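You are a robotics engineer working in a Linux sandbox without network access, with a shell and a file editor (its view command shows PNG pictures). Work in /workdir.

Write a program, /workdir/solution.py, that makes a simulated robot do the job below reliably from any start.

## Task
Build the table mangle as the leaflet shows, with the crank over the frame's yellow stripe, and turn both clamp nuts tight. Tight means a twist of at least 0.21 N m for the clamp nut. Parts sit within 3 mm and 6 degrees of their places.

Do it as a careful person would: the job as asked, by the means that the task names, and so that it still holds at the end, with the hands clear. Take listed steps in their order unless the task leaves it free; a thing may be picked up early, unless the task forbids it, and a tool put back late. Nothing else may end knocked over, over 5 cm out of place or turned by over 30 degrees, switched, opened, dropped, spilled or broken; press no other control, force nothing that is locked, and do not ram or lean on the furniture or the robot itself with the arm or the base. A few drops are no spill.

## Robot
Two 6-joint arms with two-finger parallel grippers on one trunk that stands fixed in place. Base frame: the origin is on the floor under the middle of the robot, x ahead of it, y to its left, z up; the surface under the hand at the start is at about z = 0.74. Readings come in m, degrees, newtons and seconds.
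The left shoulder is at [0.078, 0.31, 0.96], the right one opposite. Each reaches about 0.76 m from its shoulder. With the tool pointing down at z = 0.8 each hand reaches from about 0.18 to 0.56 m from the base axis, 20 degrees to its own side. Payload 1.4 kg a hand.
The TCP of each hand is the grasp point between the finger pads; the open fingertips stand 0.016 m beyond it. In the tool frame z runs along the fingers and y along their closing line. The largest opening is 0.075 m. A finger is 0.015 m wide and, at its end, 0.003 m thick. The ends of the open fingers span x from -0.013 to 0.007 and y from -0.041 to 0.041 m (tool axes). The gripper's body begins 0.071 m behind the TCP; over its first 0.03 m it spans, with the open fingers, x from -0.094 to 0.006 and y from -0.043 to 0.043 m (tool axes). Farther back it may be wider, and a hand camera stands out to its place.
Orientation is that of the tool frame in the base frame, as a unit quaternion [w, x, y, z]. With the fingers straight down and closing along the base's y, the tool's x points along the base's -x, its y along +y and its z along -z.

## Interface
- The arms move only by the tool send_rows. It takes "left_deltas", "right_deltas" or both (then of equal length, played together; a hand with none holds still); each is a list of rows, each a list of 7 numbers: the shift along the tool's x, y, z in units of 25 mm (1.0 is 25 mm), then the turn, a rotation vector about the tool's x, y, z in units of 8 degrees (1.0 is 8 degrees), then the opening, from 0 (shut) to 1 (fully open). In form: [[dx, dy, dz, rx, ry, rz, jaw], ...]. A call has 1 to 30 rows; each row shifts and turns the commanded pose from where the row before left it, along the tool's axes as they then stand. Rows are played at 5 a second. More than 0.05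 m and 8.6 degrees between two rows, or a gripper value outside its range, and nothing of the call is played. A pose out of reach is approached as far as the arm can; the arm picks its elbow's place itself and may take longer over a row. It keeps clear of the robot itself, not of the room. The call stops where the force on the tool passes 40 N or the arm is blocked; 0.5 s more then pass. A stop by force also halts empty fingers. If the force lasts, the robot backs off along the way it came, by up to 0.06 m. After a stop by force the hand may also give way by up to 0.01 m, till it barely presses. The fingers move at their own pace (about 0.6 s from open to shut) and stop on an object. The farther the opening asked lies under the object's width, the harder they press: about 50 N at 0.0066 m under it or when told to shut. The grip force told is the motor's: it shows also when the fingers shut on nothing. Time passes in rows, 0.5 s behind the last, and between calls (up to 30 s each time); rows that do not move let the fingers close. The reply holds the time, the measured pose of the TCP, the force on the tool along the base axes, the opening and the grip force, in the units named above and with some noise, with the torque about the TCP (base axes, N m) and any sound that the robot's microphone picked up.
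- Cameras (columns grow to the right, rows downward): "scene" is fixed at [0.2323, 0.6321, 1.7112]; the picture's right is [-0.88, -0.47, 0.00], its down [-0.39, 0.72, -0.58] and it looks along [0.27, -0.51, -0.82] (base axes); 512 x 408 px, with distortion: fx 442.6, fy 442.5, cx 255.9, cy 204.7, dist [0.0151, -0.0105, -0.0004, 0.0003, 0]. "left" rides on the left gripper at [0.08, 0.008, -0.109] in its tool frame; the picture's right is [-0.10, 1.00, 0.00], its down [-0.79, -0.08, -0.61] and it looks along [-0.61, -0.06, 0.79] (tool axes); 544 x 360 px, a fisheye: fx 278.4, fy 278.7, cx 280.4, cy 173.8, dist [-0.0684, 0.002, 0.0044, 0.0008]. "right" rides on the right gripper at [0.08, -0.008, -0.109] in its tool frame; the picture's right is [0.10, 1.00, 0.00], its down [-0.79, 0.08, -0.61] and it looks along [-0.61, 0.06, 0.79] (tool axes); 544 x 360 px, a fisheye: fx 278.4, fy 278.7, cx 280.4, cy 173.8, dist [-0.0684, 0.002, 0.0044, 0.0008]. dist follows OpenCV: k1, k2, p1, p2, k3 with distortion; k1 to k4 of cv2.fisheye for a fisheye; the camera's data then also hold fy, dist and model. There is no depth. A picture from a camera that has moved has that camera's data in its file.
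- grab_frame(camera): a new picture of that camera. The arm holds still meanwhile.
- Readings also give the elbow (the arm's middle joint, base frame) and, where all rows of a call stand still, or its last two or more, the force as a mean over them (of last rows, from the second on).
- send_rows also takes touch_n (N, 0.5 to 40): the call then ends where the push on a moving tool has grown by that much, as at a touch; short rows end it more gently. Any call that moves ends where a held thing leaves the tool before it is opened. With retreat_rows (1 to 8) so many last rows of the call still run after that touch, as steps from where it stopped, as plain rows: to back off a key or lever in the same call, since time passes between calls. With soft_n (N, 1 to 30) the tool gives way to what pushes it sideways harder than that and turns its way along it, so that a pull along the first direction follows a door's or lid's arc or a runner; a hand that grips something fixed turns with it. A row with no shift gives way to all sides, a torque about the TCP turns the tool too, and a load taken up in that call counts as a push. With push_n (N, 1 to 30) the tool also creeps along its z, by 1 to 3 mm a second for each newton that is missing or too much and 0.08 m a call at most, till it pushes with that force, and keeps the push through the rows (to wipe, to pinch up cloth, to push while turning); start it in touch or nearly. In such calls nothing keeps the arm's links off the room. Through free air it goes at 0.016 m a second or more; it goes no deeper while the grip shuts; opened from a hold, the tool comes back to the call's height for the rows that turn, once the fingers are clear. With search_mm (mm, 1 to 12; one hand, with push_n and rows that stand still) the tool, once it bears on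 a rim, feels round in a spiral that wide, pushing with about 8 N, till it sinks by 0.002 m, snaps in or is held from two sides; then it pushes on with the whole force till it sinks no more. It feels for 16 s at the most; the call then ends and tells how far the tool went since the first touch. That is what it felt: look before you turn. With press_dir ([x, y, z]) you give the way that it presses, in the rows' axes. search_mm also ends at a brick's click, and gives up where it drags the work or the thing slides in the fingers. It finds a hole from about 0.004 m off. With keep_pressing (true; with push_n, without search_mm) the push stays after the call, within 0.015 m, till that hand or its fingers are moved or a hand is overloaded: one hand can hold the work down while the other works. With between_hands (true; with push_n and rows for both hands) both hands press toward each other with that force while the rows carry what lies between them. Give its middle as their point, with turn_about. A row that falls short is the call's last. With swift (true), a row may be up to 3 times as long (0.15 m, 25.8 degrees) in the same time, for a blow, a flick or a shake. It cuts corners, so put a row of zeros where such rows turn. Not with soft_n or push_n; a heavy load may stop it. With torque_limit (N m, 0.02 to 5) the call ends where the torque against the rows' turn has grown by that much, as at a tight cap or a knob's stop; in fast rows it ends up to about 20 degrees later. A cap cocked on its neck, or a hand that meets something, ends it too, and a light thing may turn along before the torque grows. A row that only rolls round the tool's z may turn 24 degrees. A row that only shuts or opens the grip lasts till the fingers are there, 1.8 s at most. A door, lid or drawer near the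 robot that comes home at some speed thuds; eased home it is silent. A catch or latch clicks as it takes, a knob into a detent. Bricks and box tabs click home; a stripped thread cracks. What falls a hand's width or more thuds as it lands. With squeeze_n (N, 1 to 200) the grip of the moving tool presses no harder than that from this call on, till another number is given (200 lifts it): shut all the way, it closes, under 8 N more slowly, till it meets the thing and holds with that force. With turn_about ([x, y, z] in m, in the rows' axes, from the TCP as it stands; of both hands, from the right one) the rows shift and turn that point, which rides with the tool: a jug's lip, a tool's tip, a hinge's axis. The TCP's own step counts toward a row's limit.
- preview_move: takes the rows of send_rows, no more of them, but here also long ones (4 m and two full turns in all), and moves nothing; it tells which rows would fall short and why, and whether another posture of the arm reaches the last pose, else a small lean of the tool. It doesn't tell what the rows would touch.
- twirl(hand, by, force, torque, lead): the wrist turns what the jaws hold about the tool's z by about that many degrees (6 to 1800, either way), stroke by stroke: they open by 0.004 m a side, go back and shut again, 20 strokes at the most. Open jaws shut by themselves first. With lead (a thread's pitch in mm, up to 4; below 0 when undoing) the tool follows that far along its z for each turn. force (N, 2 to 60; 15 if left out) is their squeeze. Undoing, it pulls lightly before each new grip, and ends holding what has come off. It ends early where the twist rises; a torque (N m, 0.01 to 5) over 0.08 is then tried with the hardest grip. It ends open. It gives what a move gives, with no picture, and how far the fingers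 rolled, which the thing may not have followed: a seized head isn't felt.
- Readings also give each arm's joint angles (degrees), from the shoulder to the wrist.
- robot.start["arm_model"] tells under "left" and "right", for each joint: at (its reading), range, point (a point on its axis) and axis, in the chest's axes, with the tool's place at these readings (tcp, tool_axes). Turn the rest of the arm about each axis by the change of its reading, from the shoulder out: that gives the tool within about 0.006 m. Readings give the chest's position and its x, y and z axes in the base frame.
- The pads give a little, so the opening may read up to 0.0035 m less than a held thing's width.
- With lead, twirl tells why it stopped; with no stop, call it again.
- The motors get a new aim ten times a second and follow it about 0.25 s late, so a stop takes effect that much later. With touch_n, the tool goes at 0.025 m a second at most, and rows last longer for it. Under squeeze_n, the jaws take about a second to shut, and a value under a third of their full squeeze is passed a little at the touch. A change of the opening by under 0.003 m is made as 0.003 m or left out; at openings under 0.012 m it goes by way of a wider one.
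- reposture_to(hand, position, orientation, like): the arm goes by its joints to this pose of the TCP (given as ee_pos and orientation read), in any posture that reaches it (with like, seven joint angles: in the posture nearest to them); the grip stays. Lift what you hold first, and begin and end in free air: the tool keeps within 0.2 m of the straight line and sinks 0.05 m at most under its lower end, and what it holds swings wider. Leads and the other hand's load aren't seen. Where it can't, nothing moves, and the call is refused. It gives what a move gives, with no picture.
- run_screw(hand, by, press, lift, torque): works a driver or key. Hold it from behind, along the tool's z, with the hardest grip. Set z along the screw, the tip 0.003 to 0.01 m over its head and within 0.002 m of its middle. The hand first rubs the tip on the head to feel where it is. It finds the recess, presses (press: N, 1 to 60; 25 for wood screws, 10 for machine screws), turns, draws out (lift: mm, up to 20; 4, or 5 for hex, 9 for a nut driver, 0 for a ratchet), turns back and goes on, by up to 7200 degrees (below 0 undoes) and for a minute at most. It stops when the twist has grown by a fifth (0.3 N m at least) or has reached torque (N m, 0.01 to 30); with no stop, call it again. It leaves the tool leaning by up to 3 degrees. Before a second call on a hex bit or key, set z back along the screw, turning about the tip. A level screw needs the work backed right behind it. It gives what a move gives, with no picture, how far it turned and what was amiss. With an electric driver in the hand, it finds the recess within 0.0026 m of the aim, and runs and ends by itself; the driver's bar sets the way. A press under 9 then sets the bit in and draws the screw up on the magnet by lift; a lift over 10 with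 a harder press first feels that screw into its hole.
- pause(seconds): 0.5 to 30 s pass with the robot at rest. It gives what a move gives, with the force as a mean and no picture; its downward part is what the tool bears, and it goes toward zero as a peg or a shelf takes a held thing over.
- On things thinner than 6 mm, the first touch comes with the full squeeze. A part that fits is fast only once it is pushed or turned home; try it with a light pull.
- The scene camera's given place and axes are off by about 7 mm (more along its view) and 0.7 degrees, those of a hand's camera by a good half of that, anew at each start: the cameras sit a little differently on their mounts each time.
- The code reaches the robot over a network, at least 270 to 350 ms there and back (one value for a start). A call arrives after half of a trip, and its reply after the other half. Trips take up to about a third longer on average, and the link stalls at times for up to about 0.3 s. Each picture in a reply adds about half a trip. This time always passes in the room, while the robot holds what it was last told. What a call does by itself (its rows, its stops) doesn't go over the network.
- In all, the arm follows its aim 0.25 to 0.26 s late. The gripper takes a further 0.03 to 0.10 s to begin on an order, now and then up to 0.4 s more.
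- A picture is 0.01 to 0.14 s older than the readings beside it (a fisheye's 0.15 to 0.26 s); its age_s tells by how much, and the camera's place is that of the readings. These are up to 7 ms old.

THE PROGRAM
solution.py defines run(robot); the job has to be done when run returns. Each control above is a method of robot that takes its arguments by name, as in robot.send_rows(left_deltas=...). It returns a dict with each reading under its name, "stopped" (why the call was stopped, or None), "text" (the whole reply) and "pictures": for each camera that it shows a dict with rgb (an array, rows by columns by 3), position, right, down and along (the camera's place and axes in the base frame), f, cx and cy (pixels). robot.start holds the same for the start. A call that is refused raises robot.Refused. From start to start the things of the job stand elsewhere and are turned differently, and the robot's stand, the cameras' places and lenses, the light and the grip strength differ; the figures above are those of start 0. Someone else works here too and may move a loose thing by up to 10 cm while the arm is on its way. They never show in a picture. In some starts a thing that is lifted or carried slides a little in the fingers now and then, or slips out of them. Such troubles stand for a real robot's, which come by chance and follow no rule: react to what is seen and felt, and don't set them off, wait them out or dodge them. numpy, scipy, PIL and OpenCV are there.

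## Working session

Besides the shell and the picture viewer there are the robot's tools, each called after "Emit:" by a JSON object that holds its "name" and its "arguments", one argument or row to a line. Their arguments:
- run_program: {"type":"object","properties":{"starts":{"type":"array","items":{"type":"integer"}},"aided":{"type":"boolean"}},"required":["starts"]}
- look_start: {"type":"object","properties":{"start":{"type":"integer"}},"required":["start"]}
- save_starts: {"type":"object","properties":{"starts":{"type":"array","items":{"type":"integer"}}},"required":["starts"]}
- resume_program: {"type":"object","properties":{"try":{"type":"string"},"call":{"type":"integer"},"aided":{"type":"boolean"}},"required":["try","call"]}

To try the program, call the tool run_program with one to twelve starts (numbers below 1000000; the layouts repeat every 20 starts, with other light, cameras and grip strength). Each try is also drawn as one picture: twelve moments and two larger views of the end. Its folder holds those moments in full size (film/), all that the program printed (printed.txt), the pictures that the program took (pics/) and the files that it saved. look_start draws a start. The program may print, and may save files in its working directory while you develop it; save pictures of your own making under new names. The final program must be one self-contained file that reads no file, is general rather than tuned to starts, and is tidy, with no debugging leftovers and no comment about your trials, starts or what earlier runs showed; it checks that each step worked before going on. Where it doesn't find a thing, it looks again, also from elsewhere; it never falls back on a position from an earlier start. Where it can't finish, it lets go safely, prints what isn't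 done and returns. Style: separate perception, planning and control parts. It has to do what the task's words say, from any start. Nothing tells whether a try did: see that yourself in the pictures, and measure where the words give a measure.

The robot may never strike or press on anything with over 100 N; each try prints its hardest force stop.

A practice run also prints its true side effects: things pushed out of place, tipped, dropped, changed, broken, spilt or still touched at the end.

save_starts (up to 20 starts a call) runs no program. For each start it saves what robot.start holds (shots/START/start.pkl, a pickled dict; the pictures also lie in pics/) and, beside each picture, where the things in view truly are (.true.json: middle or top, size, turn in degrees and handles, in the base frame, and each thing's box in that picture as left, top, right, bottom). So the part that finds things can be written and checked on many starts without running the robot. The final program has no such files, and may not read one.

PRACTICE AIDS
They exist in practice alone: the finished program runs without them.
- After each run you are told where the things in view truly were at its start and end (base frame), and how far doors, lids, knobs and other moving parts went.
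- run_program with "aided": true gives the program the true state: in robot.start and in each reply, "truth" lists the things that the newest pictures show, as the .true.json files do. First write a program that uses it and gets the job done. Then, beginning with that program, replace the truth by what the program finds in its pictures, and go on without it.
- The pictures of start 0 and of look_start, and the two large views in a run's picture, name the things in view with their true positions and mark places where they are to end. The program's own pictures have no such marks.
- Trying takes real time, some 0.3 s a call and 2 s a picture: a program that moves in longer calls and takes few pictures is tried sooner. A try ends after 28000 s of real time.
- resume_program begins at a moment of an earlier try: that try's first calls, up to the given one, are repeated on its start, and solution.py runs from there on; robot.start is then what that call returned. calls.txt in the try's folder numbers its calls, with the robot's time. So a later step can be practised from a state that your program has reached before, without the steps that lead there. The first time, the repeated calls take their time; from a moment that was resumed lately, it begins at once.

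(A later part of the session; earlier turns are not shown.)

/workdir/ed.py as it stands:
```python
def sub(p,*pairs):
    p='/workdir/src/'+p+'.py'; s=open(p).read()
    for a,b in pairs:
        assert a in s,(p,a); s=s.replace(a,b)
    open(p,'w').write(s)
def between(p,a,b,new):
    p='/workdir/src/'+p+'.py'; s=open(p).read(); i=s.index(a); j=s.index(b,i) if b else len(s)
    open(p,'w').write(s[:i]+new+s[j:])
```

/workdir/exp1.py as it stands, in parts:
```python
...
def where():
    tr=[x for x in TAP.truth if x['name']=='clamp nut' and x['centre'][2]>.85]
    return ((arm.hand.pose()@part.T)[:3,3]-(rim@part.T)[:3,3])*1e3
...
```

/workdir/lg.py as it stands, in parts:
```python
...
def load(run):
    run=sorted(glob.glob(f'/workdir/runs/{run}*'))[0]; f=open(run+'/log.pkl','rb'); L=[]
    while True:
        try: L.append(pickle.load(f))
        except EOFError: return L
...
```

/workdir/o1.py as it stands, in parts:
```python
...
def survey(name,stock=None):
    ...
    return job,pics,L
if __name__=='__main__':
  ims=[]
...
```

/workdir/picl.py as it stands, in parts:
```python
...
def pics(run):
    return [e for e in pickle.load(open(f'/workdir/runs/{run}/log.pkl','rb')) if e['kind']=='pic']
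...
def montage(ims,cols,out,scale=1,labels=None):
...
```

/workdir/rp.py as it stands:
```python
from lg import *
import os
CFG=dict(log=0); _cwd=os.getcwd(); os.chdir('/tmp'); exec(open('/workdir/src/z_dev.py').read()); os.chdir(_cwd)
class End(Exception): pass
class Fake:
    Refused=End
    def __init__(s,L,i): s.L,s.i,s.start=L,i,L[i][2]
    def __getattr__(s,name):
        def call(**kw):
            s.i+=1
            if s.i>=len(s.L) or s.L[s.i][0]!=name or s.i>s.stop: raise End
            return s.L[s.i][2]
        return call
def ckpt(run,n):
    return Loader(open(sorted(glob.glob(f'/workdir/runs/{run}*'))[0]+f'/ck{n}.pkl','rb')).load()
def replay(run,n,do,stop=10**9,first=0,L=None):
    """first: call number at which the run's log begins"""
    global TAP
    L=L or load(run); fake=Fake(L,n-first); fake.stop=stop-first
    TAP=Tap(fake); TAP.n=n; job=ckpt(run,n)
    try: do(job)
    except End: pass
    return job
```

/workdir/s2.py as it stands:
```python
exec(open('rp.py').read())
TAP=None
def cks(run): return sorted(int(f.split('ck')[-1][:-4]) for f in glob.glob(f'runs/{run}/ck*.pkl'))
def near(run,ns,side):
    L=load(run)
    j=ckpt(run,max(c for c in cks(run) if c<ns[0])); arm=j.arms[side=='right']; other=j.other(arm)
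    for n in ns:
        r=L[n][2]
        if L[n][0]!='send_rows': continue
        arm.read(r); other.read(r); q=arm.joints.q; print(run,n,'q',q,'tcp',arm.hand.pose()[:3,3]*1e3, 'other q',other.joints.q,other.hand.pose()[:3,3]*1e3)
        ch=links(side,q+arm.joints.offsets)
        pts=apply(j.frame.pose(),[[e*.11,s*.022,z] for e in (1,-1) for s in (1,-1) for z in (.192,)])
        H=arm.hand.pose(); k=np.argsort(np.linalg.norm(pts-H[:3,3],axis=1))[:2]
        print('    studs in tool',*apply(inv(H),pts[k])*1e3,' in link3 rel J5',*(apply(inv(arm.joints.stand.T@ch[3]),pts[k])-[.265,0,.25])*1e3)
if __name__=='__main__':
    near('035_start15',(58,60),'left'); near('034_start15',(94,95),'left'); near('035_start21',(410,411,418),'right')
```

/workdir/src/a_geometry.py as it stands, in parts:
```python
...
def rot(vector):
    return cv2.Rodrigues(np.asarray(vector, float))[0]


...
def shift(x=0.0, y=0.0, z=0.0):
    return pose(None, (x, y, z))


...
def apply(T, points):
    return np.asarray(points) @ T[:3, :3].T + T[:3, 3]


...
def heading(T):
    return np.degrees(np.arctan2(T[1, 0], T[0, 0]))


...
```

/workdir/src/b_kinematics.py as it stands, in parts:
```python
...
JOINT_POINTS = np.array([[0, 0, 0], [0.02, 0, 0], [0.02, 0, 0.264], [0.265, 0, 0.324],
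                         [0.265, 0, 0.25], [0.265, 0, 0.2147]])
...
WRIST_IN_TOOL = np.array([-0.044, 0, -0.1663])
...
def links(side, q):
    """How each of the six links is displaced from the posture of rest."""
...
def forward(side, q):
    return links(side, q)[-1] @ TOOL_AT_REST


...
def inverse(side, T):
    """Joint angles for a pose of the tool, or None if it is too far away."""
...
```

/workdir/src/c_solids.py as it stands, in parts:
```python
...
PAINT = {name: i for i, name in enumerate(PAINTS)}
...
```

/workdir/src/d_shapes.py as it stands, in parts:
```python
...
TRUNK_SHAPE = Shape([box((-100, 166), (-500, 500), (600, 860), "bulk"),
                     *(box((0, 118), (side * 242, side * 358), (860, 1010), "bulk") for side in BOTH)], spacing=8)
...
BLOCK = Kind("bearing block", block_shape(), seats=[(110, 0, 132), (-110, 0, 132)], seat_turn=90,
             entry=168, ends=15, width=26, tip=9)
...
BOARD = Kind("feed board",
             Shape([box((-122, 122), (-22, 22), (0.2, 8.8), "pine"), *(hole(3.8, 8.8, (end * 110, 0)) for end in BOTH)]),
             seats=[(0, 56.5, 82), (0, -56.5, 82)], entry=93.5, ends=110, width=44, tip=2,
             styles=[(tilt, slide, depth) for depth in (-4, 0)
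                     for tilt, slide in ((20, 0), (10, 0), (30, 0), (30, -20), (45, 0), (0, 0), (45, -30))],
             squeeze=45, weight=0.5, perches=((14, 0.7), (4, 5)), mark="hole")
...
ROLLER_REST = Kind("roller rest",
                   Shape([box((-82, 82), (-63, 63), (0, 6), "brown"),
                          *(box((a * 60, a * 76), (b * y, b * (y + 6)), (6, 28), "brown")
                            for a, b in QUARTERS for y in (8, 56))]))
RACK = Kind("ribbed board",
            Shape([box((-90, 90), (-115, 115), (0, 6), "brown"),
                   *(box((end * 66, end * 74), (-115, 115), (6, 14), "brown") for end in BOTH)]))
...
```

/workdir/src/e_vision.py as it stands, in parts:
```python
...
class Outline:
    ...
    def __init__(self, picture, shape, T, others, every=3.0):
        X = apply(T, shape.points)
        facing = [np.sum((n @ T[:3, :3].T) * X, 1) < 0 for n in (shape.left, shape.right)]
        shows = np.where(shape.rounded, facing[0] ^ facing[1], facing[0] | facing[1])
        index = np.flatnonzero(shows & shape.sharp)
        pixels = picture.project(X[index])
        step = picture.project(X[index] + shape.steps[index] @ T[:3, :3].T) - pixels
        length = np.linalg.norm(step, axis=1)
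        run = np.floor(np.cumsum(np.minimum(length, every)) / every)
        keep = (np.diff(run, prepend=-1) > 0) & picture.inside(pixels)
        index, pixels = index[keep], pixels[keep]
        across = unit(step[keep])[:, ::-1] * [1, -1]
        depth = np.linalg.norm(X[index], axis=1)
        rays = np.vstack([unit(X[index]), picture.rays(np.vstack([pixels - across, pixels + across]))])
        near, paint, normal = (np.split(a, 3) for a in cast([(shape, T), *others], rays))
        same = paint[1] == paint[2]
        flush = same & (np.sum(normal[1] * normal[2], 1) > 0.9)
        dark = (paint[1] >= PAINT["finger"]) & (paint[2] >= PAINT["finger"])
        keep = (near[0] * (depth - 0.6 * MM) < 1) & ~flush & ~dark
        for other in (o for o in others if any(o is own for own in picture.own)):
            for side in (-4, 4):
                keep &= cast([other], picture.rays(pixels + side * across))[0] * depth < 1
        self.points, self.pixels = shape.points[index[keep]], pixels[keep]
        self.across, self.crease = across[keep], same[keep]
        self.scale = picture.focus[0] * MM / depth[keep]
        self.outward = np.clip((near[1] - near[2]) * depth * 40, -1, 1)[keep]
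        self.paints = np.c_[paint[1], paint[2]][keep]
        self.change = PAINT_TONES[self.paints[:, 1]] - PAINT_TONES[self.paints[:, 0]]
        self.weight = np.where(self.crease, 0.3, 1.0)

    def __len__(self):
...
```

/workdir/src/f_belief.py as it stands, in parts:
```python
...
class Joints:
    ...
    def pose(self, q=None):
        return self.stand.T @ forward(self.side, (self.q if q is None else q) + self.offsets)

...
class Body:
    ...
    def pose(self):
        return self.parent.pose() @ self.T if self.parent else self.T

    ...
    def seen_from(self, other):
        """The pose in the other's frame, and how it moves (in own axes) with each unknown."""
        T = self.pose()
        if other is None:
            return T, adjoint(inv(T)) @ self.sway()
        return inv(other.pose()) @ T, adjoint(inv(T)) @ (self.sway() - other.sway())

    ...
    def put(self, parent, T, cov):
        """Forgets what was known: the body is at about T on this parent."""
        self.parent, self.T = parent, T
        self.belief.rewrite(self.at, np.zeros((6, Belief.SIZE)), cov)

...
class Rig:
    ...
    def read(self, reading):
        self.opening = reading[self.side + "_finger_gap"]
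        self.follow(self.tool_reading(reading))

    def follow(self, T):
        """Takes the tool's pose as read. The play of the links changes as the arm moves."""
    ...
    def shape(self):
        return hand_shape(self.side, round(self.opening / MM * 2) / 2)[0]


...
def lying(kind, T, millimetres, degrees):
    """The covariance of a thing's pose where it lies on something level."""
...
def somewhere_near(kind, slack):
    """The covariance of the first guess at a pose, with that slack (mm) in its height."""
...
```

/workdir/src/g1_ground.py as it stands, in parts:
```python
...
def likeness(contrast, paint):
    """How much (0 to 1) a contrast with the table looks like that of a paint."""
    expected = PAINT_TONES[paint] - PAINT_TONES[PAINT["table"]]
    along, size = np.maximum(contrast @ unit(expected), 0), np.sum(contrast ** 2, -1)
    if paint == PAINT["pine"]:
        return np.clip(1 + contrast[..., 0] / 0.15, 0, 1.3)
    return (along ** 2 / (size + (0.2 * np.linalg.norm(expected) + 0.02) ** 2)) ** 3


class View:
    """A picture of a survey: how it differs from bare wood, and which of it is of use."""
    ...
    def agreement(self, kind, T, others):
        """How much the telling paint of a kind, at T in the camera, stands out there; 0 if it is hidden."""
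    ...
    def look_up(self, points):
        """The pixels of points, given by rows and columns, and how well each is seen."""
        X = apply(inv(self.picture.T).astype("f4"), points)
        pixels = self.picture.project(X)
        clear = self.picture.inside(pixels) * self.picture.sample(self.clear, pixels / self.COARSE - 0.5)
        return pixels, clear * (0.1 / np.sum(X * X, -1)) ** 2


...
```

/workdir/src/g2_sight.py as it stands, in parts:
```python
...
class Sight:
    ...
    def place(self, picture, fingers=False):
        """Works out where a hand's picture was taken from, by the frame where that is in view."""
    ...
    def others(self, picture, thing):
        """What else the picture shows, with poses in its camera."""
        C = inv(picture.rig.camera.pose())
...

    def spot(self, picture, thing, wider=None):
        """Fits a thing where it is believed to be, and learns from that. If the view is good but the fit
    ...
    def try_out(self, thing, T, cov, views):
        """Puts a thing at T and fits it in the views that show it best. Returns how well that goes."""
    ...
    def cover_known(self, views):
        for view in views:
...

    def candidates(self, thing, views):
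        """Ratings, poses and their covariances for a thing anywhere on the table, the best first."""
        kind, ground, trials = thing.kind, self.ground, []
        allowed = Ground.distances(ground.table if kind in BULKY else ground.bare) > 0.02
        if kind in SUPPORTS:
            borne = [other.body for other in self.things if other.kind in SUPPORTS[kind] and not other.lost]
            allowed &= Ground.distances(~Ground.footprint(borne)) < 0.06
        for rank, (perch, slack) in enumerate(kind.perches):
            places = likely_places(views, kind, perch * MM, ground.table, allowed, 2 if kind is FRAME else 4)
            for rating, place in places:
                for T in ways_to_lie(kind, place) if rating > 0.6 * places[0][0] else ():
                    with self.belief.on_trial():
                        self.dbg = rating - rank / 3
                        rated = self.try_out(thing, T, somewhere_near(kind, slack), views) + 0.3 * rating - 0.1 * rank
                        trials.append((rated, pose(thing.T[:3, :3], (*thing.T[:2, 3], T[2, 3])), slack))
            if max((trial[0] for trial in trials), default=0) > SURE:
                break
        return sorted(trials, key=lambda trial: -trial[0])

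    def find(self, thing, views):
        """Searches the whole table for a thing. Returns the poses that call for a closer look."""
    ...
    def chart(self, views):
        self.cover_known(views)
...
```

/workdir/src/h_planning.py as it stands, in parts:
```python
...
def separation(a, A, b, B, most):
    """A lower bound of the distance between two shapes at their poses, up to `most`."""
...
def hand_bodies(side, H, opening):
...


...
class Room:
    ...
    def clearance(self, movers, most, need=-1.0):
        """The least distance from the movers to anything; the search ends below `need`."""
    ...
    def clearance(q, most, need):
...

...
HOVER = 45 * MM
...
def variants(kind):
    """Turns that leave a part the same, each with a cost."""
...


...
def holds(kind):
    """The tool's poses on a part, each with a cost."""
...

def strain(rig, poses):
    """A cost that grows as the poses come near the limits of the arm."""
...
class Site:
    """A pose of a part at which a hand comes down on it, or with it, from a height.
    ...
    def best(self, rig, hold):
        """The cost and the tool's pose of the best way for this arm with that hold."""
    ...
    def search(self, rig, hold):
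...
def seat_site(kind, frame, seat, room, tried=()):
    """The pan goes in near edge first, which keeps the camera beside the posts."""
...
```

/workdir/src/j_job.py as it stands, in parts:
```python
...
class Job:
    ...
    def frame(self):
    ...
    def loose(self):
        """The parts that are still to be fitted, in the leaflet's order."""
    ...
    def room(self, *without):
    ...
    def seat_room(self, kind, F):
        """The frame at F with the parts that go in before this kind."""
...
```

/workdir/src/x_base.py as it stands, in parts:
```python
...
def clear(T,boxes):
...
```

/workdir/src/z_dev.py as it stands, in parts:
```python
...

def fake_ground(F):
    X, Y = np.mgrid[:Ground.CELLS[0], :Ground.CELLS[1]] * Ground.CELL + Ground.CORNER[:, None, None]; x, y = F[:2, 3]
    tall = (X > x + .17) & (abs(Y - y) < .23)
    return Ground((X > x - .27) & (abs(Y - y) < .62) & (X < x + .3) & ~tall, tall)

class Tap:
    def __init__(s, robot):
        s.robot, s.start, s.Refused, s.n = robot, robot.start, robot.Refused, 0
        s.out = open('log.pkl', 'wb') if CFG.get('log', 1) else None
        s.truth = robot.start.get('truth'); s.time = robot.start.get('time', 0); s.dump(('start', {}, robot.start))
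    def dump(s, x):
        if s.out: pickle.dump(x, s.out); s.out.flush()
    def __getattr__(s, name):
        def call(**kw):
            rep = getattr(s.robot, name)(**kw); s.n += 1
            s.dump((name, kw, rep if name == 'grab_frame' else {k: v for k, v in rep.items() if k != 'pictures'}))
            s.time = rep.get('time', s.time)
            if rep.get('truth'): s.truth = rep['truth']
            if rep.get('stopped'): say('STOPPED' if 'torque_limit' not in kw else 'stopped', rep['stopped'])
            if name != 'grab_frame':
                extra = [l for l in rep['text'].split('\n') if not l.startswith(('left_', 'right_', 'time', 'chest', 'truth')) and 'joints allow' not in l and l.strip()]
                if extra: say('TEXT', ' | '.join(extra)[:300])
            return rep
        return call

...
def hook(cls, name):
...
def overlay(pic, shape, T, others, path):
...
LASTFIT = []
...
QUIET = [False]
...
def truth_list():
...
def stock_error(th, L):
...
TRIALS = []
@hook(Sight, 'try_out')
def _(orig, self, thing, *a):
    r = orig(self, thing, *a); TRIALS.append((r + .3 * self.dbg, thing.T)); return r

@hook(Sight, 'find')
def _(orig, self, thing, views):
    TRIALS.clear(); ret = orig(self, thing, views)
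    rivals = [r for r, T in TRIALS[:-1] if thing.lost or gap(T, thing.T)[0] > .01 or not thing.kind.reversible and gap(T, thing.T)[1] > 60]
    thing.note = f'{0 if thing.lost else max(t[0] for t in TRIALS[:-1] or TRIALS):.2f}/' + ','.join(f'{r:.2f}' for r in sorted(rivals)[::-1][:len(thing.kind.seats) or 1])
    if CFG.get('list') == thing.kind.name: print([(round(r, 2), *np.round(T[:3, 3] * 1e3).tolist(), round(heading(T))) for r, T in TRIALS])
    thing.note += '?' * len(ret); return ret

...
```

View /workdir/v/a.png

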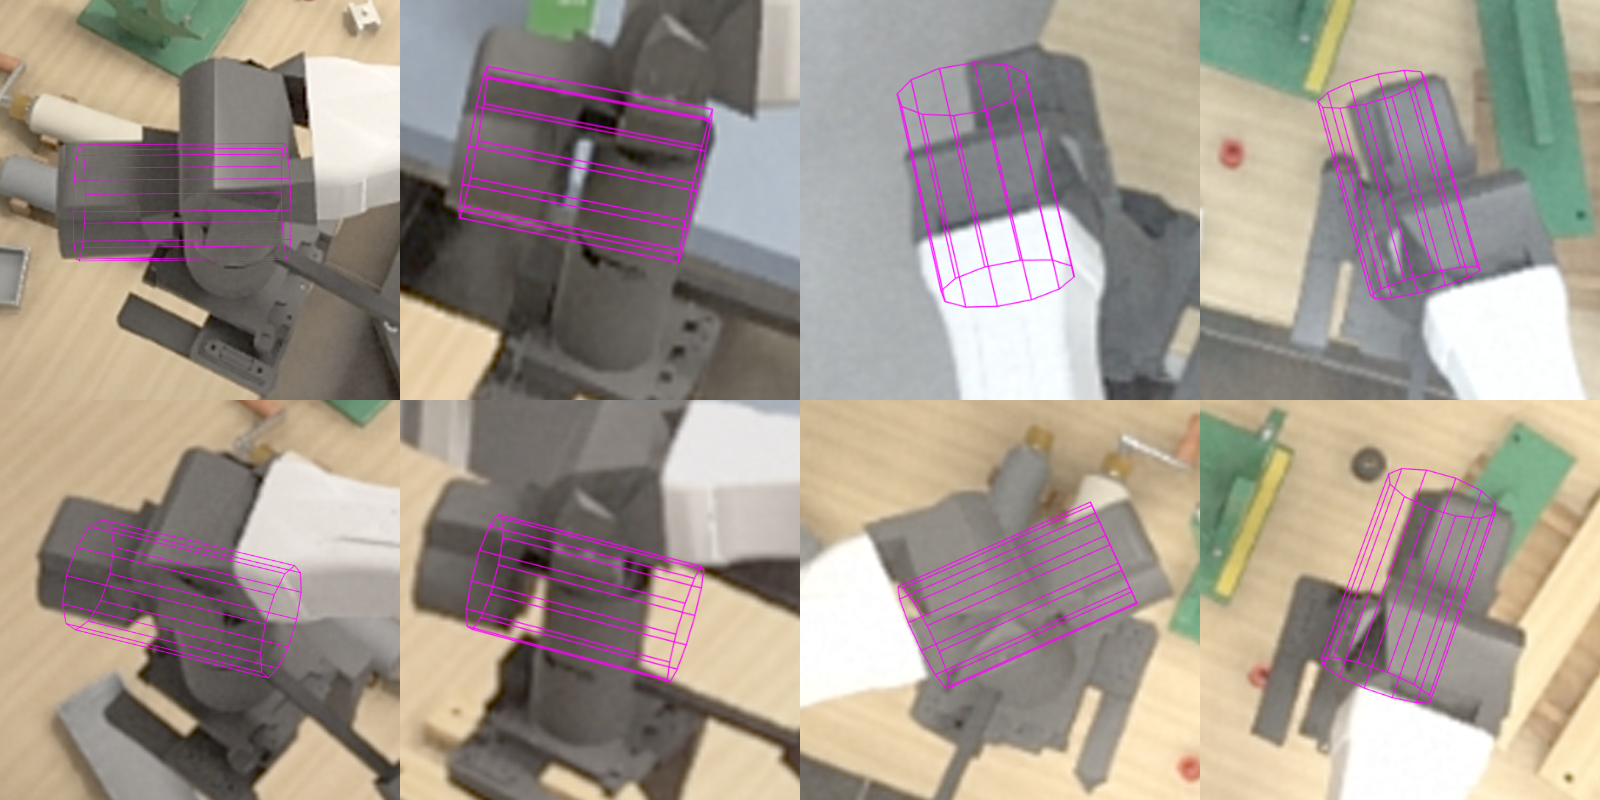

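```bash
cd /workdir && cat > s4.py <<'E'
exec(open('s2.py').read().split("if __name__")[0])
import re
def show(run):
    L=load(run); j=ckpt(run,cks(run)[-1])
    for n,(name,kw,r) in enumerate(L):
        m=re.search(r'(left|right) hand out of reach.*?row (\d+) \(row \d+: the arm would meet the robot.s body; short by ([\d.]+)',r.get('text',''))
        if not m: continue
        side,row=m[1],int(m[2]); arm=j.arms[side=='right']; p=[x for x in L[:n] if x[0]=='send_rows'][-1][2]; arm.read(p); T=forward(side,arm.joints.q)
        for d in kw[side+'_deltas'][:row]: T=T@pose(rot(np.radians(np.array(d[3:6])*8)),np.array(d[:3])*.025)
        q=inverse(side,T); ch=links(side,q); cam=apply(T,[.08,0,-.109])
        print(run,n,side,m[3],'q',q.round(),'tcp',T[:3,3]*1e3,'cam',cam*1e3,'wrist',apply(T,WRIST_IN_TOOL)*1e3,'J4',apply(ch[2],JOINT_POINTS[3])*1e3,'elbow',apply(ch[1],JOINT_POINTS[2])*1e3, 'sep', [round(separation(s,B,TRUNK_SHAPE,np.eye(4),.2)*1e3) for s,B in hand_bodies(side,T,.044)])
show('035_start15'); show('034_start15')
E
python s4.py; ls *.py | tr '\n' ' '; grep -l preview *.py
```

```text
035_start15 502 right 0.004 q [ 56.  17. 138. -20. -16. -22.] tcp [301.6   8.1 813.1] cam [185.8 -59.2 831.5] wrist [230.4 -46.3 959.9] J4 [ 201.8  -88.8 1013.2] elbow [ 115.2 -217.9 1211.9] sep [40, 0]
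035_start15 503 right 0.009 q [ 57.  14. 137. -15. -16. -22.] tcp [301.2   9.5 829.7] cam [185.6 -58.2 848. ] wrist [229.1 -43.5 976.7] J4 [ 201.   -86.2 1030.2] elbow [ 107.  -228.8 1215.8] sep [43, -1]
035_start15 507 left 0.006 q [-64.  35. 102.  44.  48.  93.] tcp [308.7  -1.9 817.9] cam [189.6 -64.3 832.5] wrist [225.3 -43.1 962.7] J4 [ 226.   -44.6 1036.6] elbow [ 134.7  145.  1175.8] sep [44, -4]
035_start15 514 right 0.004 q [ 57.  19. 138. -21. -16. -22.] tcp [300.3  10.6 806.6] cam [184.7 -57.  824.7] wrist [228.8 -43.8 953.3] J4 [ 200.5  -86.6 1006.6] elbow [ 118.2 -211.6 1209.6] sep [39, -1]
035_start15 515 right 0.006 q [ 57.  16. 137. -17. -17. -21.] tcp [300.2  12.1 820.5] cam [185.6 -57.2 838.8] wrist [228.  -40.4 967.6] J4 [ 200.2  -83.3 1021.2] elbow [ 111.4 -220.5 1213.2] sep [42, 0]
035_start15 516 right 0.008 q [ 56.  14. 137. -15. -16. -22.] tcp [302.6  10.1 831.5] cam [187.3 -58.2 848.9] wrist [230.9 -45.1 977.7] J4 [ 202.1  -88.1 1030.6] elbow [ 106.9 -230.1 1216.1] sep [45, 1]
035_start15 518 right 0.012 q [ 57.  15. 137. -15. -16. -22.] tcp [300.4  12.6 828. ] cam [185.  -55.5 846.1] wrist [228.4 -40.9 974.8] J4 [ 200.5  -83.8 1028.2] elbow [ 108.1 -226.  1215. ] sep [42, -1]
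034_start15 168 left 0.003 q [ -7.  -4. 162. -15.  -9.  -3.] tcp [310.3 243.9 800.2] cam [186.1 280.9 838.8] wrist [251.5 275.9 958.6] J4 [ 207.9  281.4 1018.2] elbow [  62.4  299.7 1223.4] sep [59, -2]
034_start15 171 left 0.015 q [ -7.  -6. 159. -12.  -8.  -5.] tcp [331.3 248.3 819.1] cam [205.5 285.7 851.3] wrist [263.3 275.9 974.6] J4 [ 216.8  281.4 1031.9] elbow [  52.8  300.9 1222.6] sep [70, 17]
034_start15 172 left 0.005 q [ -5.  -5. 159. -15.  -7.  -5.] tcp [340.8 258.6 819.8] cam [212.6 290.8 847.9] wrist [266.5 282.2 973.1] J4 [ 217.9  286.4 1028.8] elbow [  57.6  300.2 1223. ] sep [73, 24]
b2.py b3.py bench.py e1.py ed.py exp1.py k1.py k2.py k3.py k4.py k5.py k6.py lg.py lib.py m1.py m2.py mk.py mkx.py mont.py o1.py o2.py off.py p1.py p2.py p3.py p4.py picl.py plot.py q1.py r1.py r10.py r11.py r12.py r13.py r14.py r2.py r3.py r4.py r5.py r6.py r7.py r8.py r9.py refine.py rp.py s1.py s2.py s3.py s4.py solution.py sv.py t0.py t1.py t10.py t11.py t12.py t13.py t2.py t3.py t4.py t5.py t6.py t7.py t8.py t9.py truth.py up.py 
```

```bash
cd /workdir && cat > s5.py <<'E'
exec(open('s2.py').read().split("if __name__")[0])
run='035_start19'; print(cks(run))
def P(T): return f'({T[0,3]:.3f},{T[1,3]:.3f},{heading(T):.0f})'
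j=ckpt(run,246); F=j.frame.pose(); part=j.loose()[0]; print(P(F),P(part.pose()),part.seat[:3,3],[ (t.kind.name[:6],P(t.pose())) for t in j.loose()])
src=Site(BLOCK,part.pose(),j.room(part)); seat=seat_site(BLOCK,F,part.seat,j.seat_room(BLOCK,F))
for rig in j.arms:
  for k,(c,h) in enumerate(holds(BLOCK)):
    out=[]
    for _,turn in variants(BLOCK):
        H=part.pose()@turn@h; s=strain(rig,[shift(z=HOVER)@H,H])
        if s<1e9:
            b=hand_bodies(rig.side,H,.042); out.append(f'{s:.1f} hand {src.room.clearance(b[:1],.03)*1e3:.0f} cam {src.room.clearance(b[1:],.03)*1e3:.0f}')
    print(rig.side,BLOCK.styles[k],out,'seat',round(seat.best(rig,k)[0],1))
E
python s5.py; grep "=====" runs/035_start19/dev.txt | cut -c1-80 | head -20
```

```text
[35, 50, 63, 79, 94, 114, 129, 153, 196, 223, 246]
(0.437,-0.035,-91) (0.326,0.074,51) [-0.1  0.   0.1] [('bearin', '(0.326,0.074,51)'), ('rubber', '(0.327,0.153,30)'), ('rubber', '(0.328,-0.552,-15)'), ('feed b', '(0.511,-0.442,23)'), ('feed b', '(0.312,-0.028,90)'), ('top ba', '(0.478,-0.365,24)'), ('clamp ', '(0.402,0.425,60)'), ('clamp ', '(0.426,-0.273,-0)')]
left (15, 0, 0) ['0.9 hand -7 cam 30', '0.5 hand -5 cam 30'] seat 1.0
left (30, 0, 0) ['2.3 hand -4 cam 30', '1.0 hand -7 cam 30'] seat 0.6
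left (0, 0, 0) ['0.5 hand -7 cam 30', '0.3 hand -4 cam 30'] seat inf
left (45, 0, 0) ['4.6 hand -8 cam 5'] seat 0.7
left (-15, 0, 0) ['0.3 hand -7 cam 30', '0.2 hand -4 cam 29'] seat inf
right (15, 0, 0) ['0.2 hand -7 cam 30'] seat inf
right (30, 0, 0) ['0.1 hand -4 cam 30'] seat 2.6
right (0, 0, 0) ['0.9 hand -7 cam 30'] seat inf
right (45, 0, 0) ['0.2 hand -4 cam 28'] seat 0.9
right (-15, 0, 0) [] seat inf
[35 100s] ===== place_frame
[35 100s] ===== carry clamp nut right (15, 0, 0) cost 0.7
[50 158s] ===== carry bearing block right (15, 0, 0) cost 0.5
[63 192s] ===== carry clamp nut left (15, 0, 0) cost 0.6
[79 236s] ===== carry rubber spring right (15, 0, 0) cost 0.7
[94 276s] ===== pull
[114 338s] ===== carry rubber spring right (45, 0, 0) cost 1.9
[129 380s] ===== fit_part drip pan
[153 456s] ===== fit_part crank roller
[196 588s] ===== fit_part pressure roller
[223 672s] ===== fit_part bearing block
[246 738s] ===== fit_part bearing block
[246 738s] ===== fit_part bearing block
[246 738s] ===== fit_part bearing block
[246 738s] ===== fit_part bearing block
[246 738s] ===== fit_part bearing block
[246 738s] ===== fit_part bearing block
[246 738s] ===== fit_part bearing block
```

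```bash
cd /workdir && cat sv.py k1.py k3.py; python sv.py 035 >/dev/null; ls sv | tail -9; grep -h "stock" runs/035_start*/dev.txt | head -0; for s in 15 18 19 31 21 29 28 23; do echo $s $(grep -m1 "stock" runs/035_start$s/dev.txt | tr '|' '\n' | grep "feed\|ribbe" | tr '\n' '|'); done
```

```text
"""extract the first survey of runs into small files"""
from lg import *
import os,sys
os.makedirs('sv',exist_ok=True)
for d in sorted(glob.glob(f'runs/{sys.argv[1]}_*')):
    f=open(d+'/log.pkl','rb'); L=[]
    import re
    n=int(re.search(r'\[(\d+) \d+s\] (offsets|stock|=====|end, cpu)',open(d+'/dev.txt').read()).group(1))
    for i in range(n+1): L.append(pickle.load(f))
    pickle.dump(L,open('sv/'+d[5:]+'.pkl','wb')); print(d,n,end='; ')
exec(open('o1.py').read().split("if __name__")[0])
import time
say=lambda *a:None; CFG["list"]=os.environ.get("LIST")
for name in sys.argv[1:]:
    QUIET[0]=True; job,pics,L=survey(name); t0=time.time(); s=job.sight
    s.take_stock(pics)
    print(name,'|'.join(s.report),f'{time.time()-t0:.0f}s',flush=True)
    g=s.ground; im=np.dstack([g.table*120,(g.tall_distance==0)*255,Ground.footprint([t.body for t in s.things if not t.lost])*255]).astype('u1')[::-1,::-1]
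    cv2.imwrite(f'v/g_{name}.png',im)
exec(open('o1.py').read().split("if __name__")[0])
ims=[];lab=[]
for arg in sys.argv[1:]:
    name,kn,idx=arg.split(':'); kind=G[kn]
    QUIET[0]=True; job,pics,L=survey(name); s=job.sight; TL=truth_list()
    for th in s.things:
        k=[t for t in s.things if t.kind is th.kind].index(th); c=sorted([T for kk,T,_ in TL if kk is th.kind],key=lambda T:T[1,3])
        th.put(None,c[k],lying(th.kind,c[k],1 if th is s.frame else 2,.5 if th is s.frame else 2)); th.lost=False
    for p in pics+pics: s.place(p)
    th=s.parts_of(kind)[int(idx)]; views=[View(p) for p in pics]
    for t in s.things[s.things.index(th):]: t.lost=True
    s.cover_known(views); probes=apply(th.T,kind.shape.probes)[None]
    for v in sorted(views,key=lambda v:-v.look_up(probes)[1].sum())[:4]:
        p=v.picture; p.rig.follow(p.reading); LASTFIT.clear(); s.spot(p,th); f=LASTFIT[0]
        overlay(p,kind.shape,th.seen_from(p.rig.camera)[0],s.others(p,th),'/tmp/o.jpg'); im=cv2.imread('/tmp/o.jpg')[...,::-1]
        k=300/max(im.shape[:2]); im=cv2.resize(im,None,fx=k,fy=k,interpolation=cv2.INTER_AREA); ims.append(np.pad(im,((0,300-im.shape[0]),(0,300-im.shape[1]),(0,0))))
        lab.append(f'{name[-2:]} v{pics.index(p)} sc{f.score:.2f} n{f.count:.0f} su{f.surprise:.1f} ag{v.agreement(kind.shape,th.seen_from(p.rig.camera)[0],s.others(p,th)):.1f} '+stock_error(th,TL) if 0 else f'{name[-1:]} v{pics.index(p)} sc{f.score:.2f} n{f.count:.0f} su{f.surprise:.1f} ag{v.agreement(kind.shape,th.seen_from(p.rig.camera)[0],s.others(p,th)):.1f}')
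montage(ims,4,'v/a.png',1.2,labels=lab)
034_start7.pkl
035_start15.pkl
035_start18.pkl
035_start19.pkl
035_start21.pkl
035_start23.pkl
035_start28.pkl
035_start29.pkl
035_start31.pkl
15 feed 1.17/1.16,0.89 2,0 | feed 1.16/0.80 3,1 | ribbe 0.93/0.64 2,-0 |
18 feed 1.14/0.76 1,0 | feed 0.82/0.51,0.39? 0,0 | ribbe 0.95/0.68 0,-0 |
19 feed 1.07/0.78 2,0 | feed 0.70/0.55,0.42? 3,0 | ribbe 0.47/0.35? 29,-0,-90° BAD |
31 feed 1.16/0.93 1,0 | feed 0.92/0.55 2,0 | ribbe 0.93/0.58 1,-0 |
21 feed 1.11/0.81,0.74 1,0 | feed 0.77/0.59,0.46?? 2,0 | ribbe 0.91/0.53 1,-0 |
29 feed 1.07/0.82,0.77 1,0 | feed 0.77/0.55,0.48? 3,1 | ribbe 0.95/0.50 2,-0 |
28 feed 1.13/0.96 3,0 | feed 0.99/0.71,0.68 4,0 | ribbe 0.91/0.71 3,-0 |
23 feed 1.11/0.74 2,0 | feed 0.78/0.63,0.61?? 2,0 | ribbe 0.88/0.78 2,-0 |
```

```bash
cd /workdir && sed -i 's/(offsets|stock|=====|end, cpu)/(=====|SETBACK|end, cpu)/' sv.py && python sv.py 035 && python sv.py 034 && cat > k7.py <<'E'
"""board trials with close-ups: overlays of the true board and the best rival"""
exec(open('o1.py').read().split("if __name__")[0])
ims=[];lab=[]
for name in sys.argv[1:]:
    QUIET[0]=True; job,pics,L=survey(name); s=job.sight; TL=truth_list(); print(name,len(pics))
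    for th in s.things:
        k=s.parts_of(th.kind).index(th); c=sorted([T for kk,T,_ in TL if kk is th.kind],key=lambda T:-T[1,3])
        th.put(None,c[k],lying(th.kind,c[k],1 if th is s.frame else 2,.5 if th is s.frame else 2)); th.lost=False
    for p in pics+pics: s.place(p)
    views=[View(p) for p in pics]
    for th in s.parts_of(BOARD):
        T=th.T; th.lost=True; s.cover_known(views); probes=apply(T,BOARD.shape.probes)[None]; th.put(None,T,somewhere_near(BOARD,.7))
        for v in sorted(views,key=lambda v:-v.look_up(probes)[1].sum())[:4]:
            p=v.picture; p.rig.follow(p.reading); LASTFIT.clear(); s.spot(p,th); f=LASTFIT[0]
            overlay(p,BOARD.shape,th.seen_from(p.rig.camera)[0],s.others(p,th),'/tmp/o.jpg'); im=cv2.imread('/tmp/o.jpg')[...,::-1]
            k=400/max(im.shape[:2]); im=cv2.resize(im,None,fx=k,fy=k,interpolation=cv2.INTER_AREA); ims.append(np.pad(im,((0,400-im.shape[0]),(0,400-im.shape[1]),(0,0))))
            lab.append(f'{name[-2:]} v{pics.index(p)} sc{f.score:.2f} n{f.count:.0f} su{f.surprise:.1f} ag{v.agreement(BOARD,th.seen_from(p.rig.camera)[0],s.others(p,th)):.1f}')
        th.lost=False
montage(ims,4,'v/a.png',1,labels=lab)
E
python k7.py 035_start19 035_start23
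```

```text
runs/035_start15 39; runs/035_start18 30; runs/035_start19 35; runs/035_start21 34; runs/035_start23 34; runs/035_start28 26; runs/035_start29 30; runs/035_start31 26; runs/034_start11 30; runs/034_start13 26; runs/034_start15 39; runs/034_start17 26; runs/034_start2 44; runs/034_start7 30; 035_start19 16
035_start23 16
```

View /workdir/v/a.png

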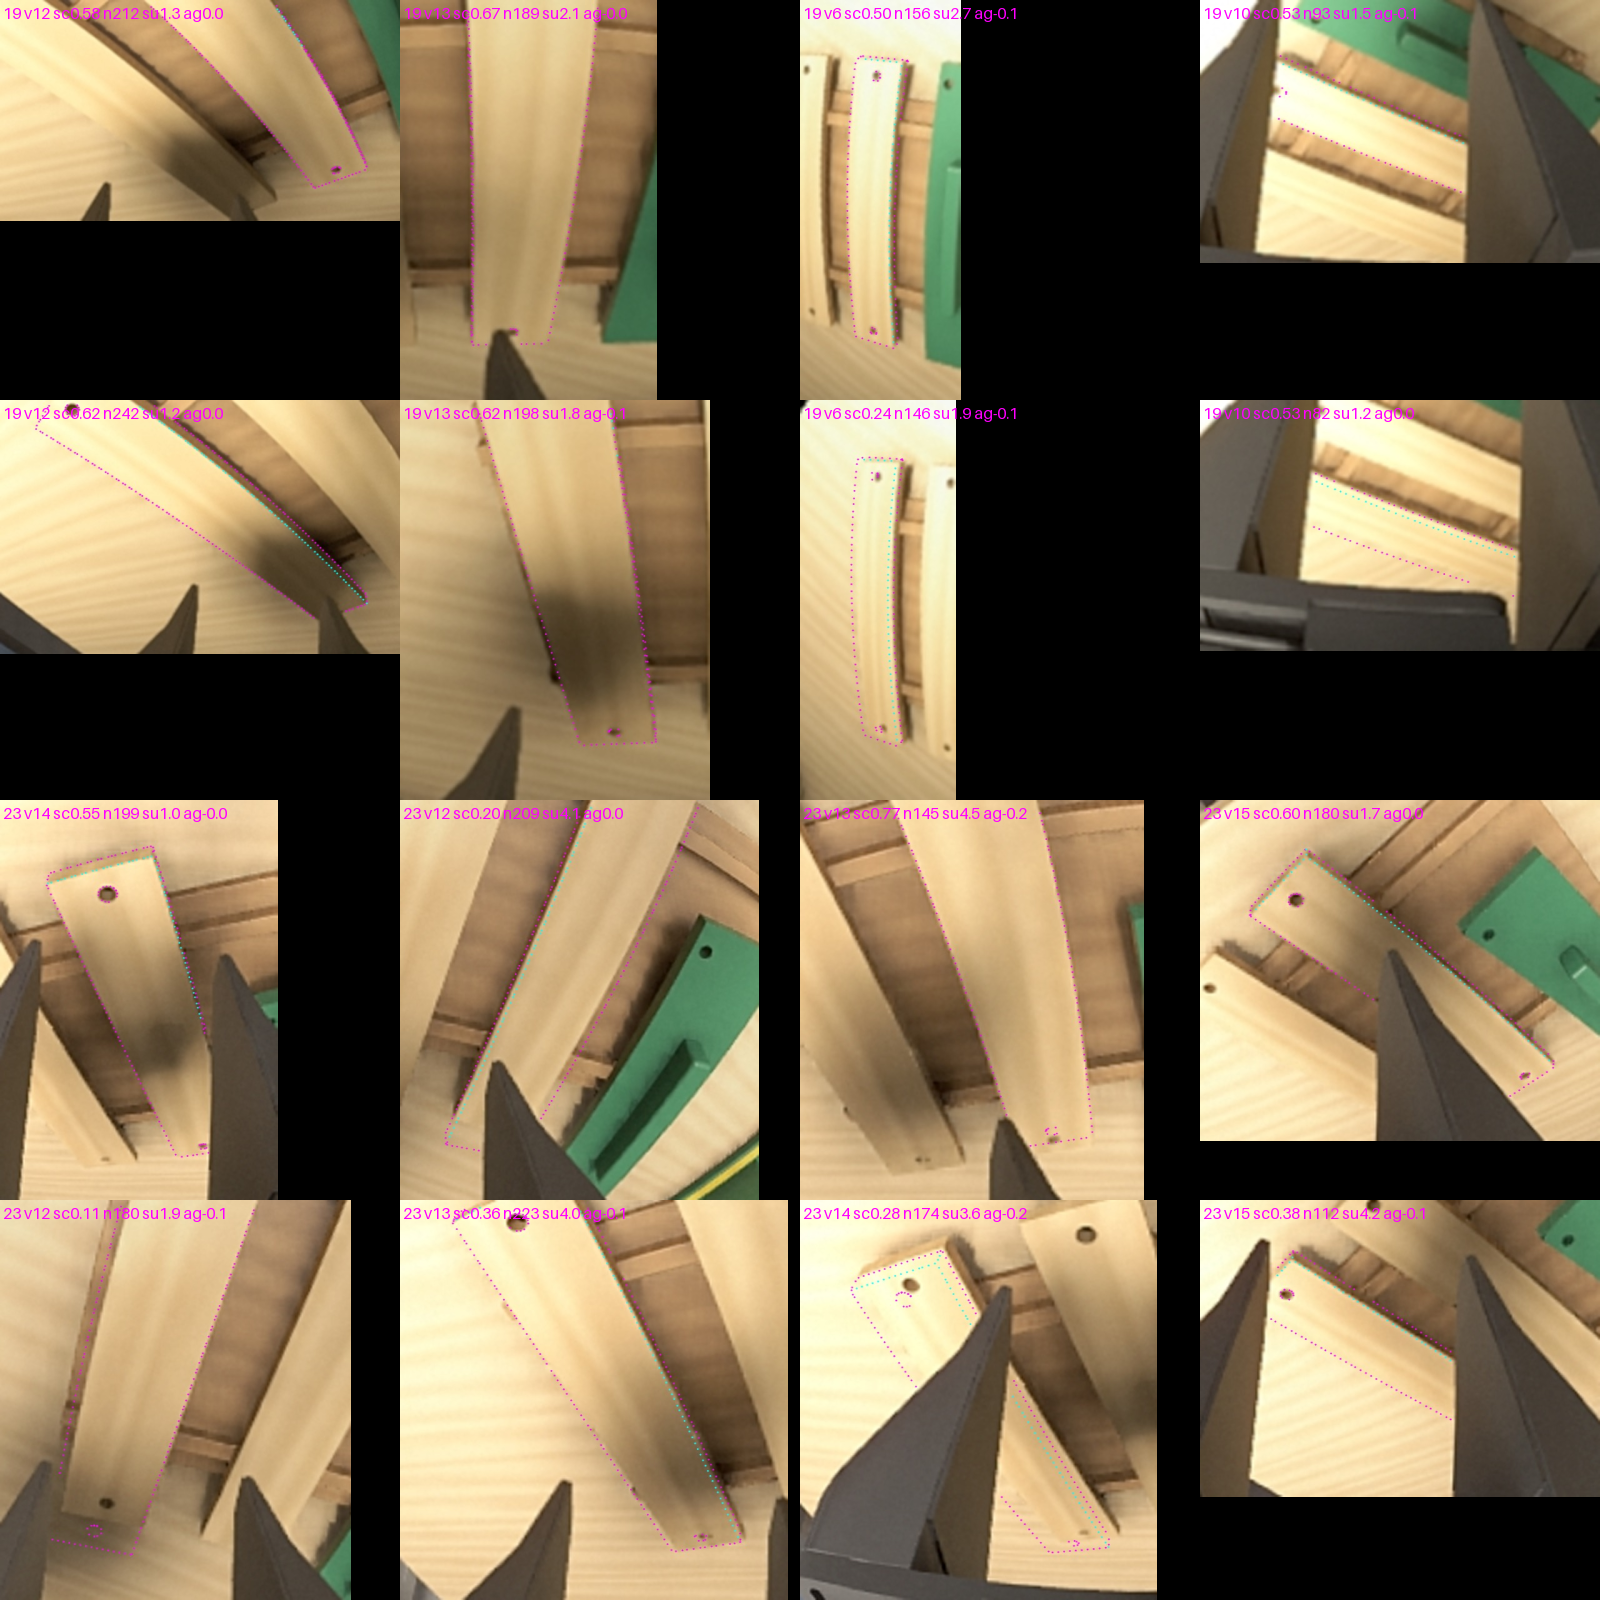

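```bash
cd /workdir && sed -n 1,15p src/c_solids.py; sed -n 48,54p src/c_solids.py; cat > k8.py <<'E'
"""board benchmark: everything else known from truth (rack unknown)"""
exec(open('o1.py').read().split("if __name__")[0])
say=lambda *a:None
def prep(name,n):
    QUIET[0]=True; job,pics,L=survey(name); s=job.sight; TL=truth_list(); pics=pics[:n]
    for th in s.things:
        if th.kind in (BOARD,BLOCK,RACK,ROLLER_REST): continue
        k=s.parts_of(th.kind).index(th); c=[T for kk,T,_ in TL if kk is th.kind]
        th.put(None,c[k],lying(th.kind,c[k],1.5,1)); th.lost=False
    for p in pics+pics: s.place(p)
    views=[View(p) for p in pics]
    for th in s.things[1:]:
        if not th.lost: s.try_out(th,th.T,lying(th.kind,th.T,2,2),views)
    s.chart(views); return s,views,TL
if __name__=='__main__':
  for name in sys.argv[2:]:
    s,views,TL=prep(name,int(sys.argv[1])); out=[]
    for th in s.parts_of(BOARD): s.find(th,views); out.append(th.note+' '+stock_error(th,TL))
    print(name,len(views),' | '.join(out),flush=True)
E
(python k8.py 99 035_start19 035_start23 035_start21 034_start2 > /tmp/a.txt &  python k8.py 12 035_start19 035_start23 035_start29 035_start18 > /tmp/b.txt; wait); cat /tmp/a.txt /tmp/b.txt
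```

```text
# ======================================================================================
# Shapes: every thing is a union of convex solids
# ======================================================================================

PAINTS = {
    "table": (214, 172, 116), "green": (42, 108, 64), "yellow": (232, 196, 44),
    "steel": (150, 145, 140), "brass": (170, 112, 30), "cream": (232, 220, 184),
    "grey": (108, 110, 112), "zinc": (104, 106, 104), "pine": (224, 176, 112),
    "white": (226, 218, 200), "red": (170, 30, 26), "black": (46, 44, 44),
    "brown": (140, 92, 54), "handle": (168, 84, 44), "hole": (40, 32, 22),
    "tin": (170, 152, 112), "finger": (48, 46, 44), "bulk": (48, 46, 44),
}
PAINT = {name: i for i, name in enumerate(PAINTS)}


                  for p in radius * ring + at], paint)


def hole(radius, height, at=(0, 0)):
    return rod(2, (height - 0.1, height + 0.1), radius, "hole", at)

Traceback (most recent call last):
  File "/workdir/k8.py", line 17, in <module>
    s,views,TL=prep(name,int(sys.argv[1])); out=[]
               ~~~~^^^^^^^^^^^^^^^^^^^^^^^
  File "/workdir/k8.py", line 13, in prep
    if not th.lost: s.try_out(th,th.T,lying(th.kind,th.T,2,2),views)
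                    ~~~~~~~~~^^^^^^^^^^^^^^^^^^^^^^^^^^^^^^^^^^^^^^^
  File "<string>", line 65, in <lambda>
  File "<string>", line 188, in _
AttributeError: 'Sight' object has no attribute 'dbg'
Traceback (most recent call last):
  File "/workdir/k8.py", line 17, in <module>
    s,views,TL=prep(name,int(sys.argv[1])); out=[]
               ~~~~^^^^^^^^^^^^^^^^^^^^^^^
  File "/workdir/k8.py", line 13, in prep
    if not th.lost: s.try_out(th,th.T,lying(th.kind,th.T,2,2),views)
                    ~~~~~~~~~^^^^^^^^^^^^^^^^^^^^^^^^^^^^^^^^^^^^^^^
  File "<string>", line 65, in <lambda>
  File "<string>", line 188, in _
AttributeError: 'Sight' object has no attribute 'dbg'
```

```bash
cd /workdir && cat > e1.py <<'E'
from ed import *
sub('g2_sight',('''                        self.dbg = rating - rank / 3
''',''))
sub('z_dev',('''@hook(Sight, 'try_out')
def _(orig, self, thing, *a):
    r = orig(self, thing, *a); TRIALS.append((r + .3 * self.dbg, thing.T)); return r
''','''@hook(Sight, 'candidates')
def _(orig, self, thing, *a):
    r = orig(self, thing, *a); TRIALS[:] = [t[:2] for t in r]; return r
'''),('''rivals = [r for r, T in TRIALS[:-1] if''','''rivals = [r for r, T in TRIALS if'''),('max(t[0] for t in TRIALS[:-1] or TRIALS)','TRIALS[0][0]'))
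s=open('src/z_dev.py').read(); i=s.index('def fake_ground'); j=s.index('class Tap'); open('src/z_dev.py','w').write(s[:i]+s[j:])
E
python e1.py; cat > kb.sh <<'E'
(python k8.py 99 035_start19 035_start23 035_start21 034_start2 > /tmp/a.txt &  python k8.py 12 035_start19 035_start23 035_start29 035_start18 > /tmp/b.txt; wait); cat /tmp/a.txt /tmp/b.txt
E
export OMP_NUM_THREADS=1; time bash kb.sh
cat > e1.py <<'E'
from ed import *
sub('g1_ground',('''        return np.clip(1 + contrast[..., 0] / 0.15, 0, 1.3)
''','''        return np.clip(1 + contrast[..., 0] / 0.15, 0, 1.3)
    if paint == PAINT["hole"]:
        return np.clip(-contrast[..., 0] / 0.4, -0.2, 2)
'''))
sub('e_vision',('''        self.weight = np.where(self.crease, 0.3, 1.0)
''','''        telling = np.all(np.sort(self.paints) == (PAINT["pine"], PAINT["hole"]), axis=1)
        self.weight = np.where(self.crease, 0.3, np.where(telling, 4.0, 1.0))
'''))
E
python e1.py; bash kb.sh
```

```text
035_start19 16 1.01/0.89,0.81 1,-0 | 0.71/0.53,0.41?? 2,-0
035_start23 16 0.90/0.69,0.61 1,-2 | 0.61/0.60,0.59?? 2,0
035_start21 16 1.24/1.06,0.88 2,0 | 1.06/0.74,0.52 2,0
034_start2 20 0.91/0.74,0.73 6,0 | 0.75/0.53,0.44? 3,1
035_start19 12 1.06/0.71 1,-0 | 0.70/0.62,0.54? 3,0
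035_start23 12 1.09/0.73 1,0 | 0.78/0.63,0.61?? 1,0
035_start29 12 1.06/0.78,0.78 2,0 | 0.76/0.44,0.39? 4,1
035_start18 12 1.10/0.76 3,0 | 0.82/0.66,0.44? 2,0
035_start19 16 1.39/0.74,0.74 1,-0 | 1.09/0.52,0.45 2,-0
035_start23 16 1.18/0.72,0.49 1,-0 | 1.04/0.69,0.55 6,-10 BAD
035_start21 16 1.79/1.63,0.66 2,0 | 1.64/ 2,0
034_start2 20 1.11/1.10,0.64 3,1 | 1.10/0.64,0.60 3,0
035_start19 12 1.46/0.72 1,0 | 1.04/0.39,0.25 2,0
035_start23 12 1.67/0.58 1,0 | 1.29/0.59,0.45 1,-0
035_start29 12 1.49/1.23 2,0 | 1.23/0.61 4,0
035_start18 12 1.56/0.84 3,0 | 1.21/0.52,0.39 2,0
real	1m21.517s
user	2m29.388s
sys	0m2.971s
```

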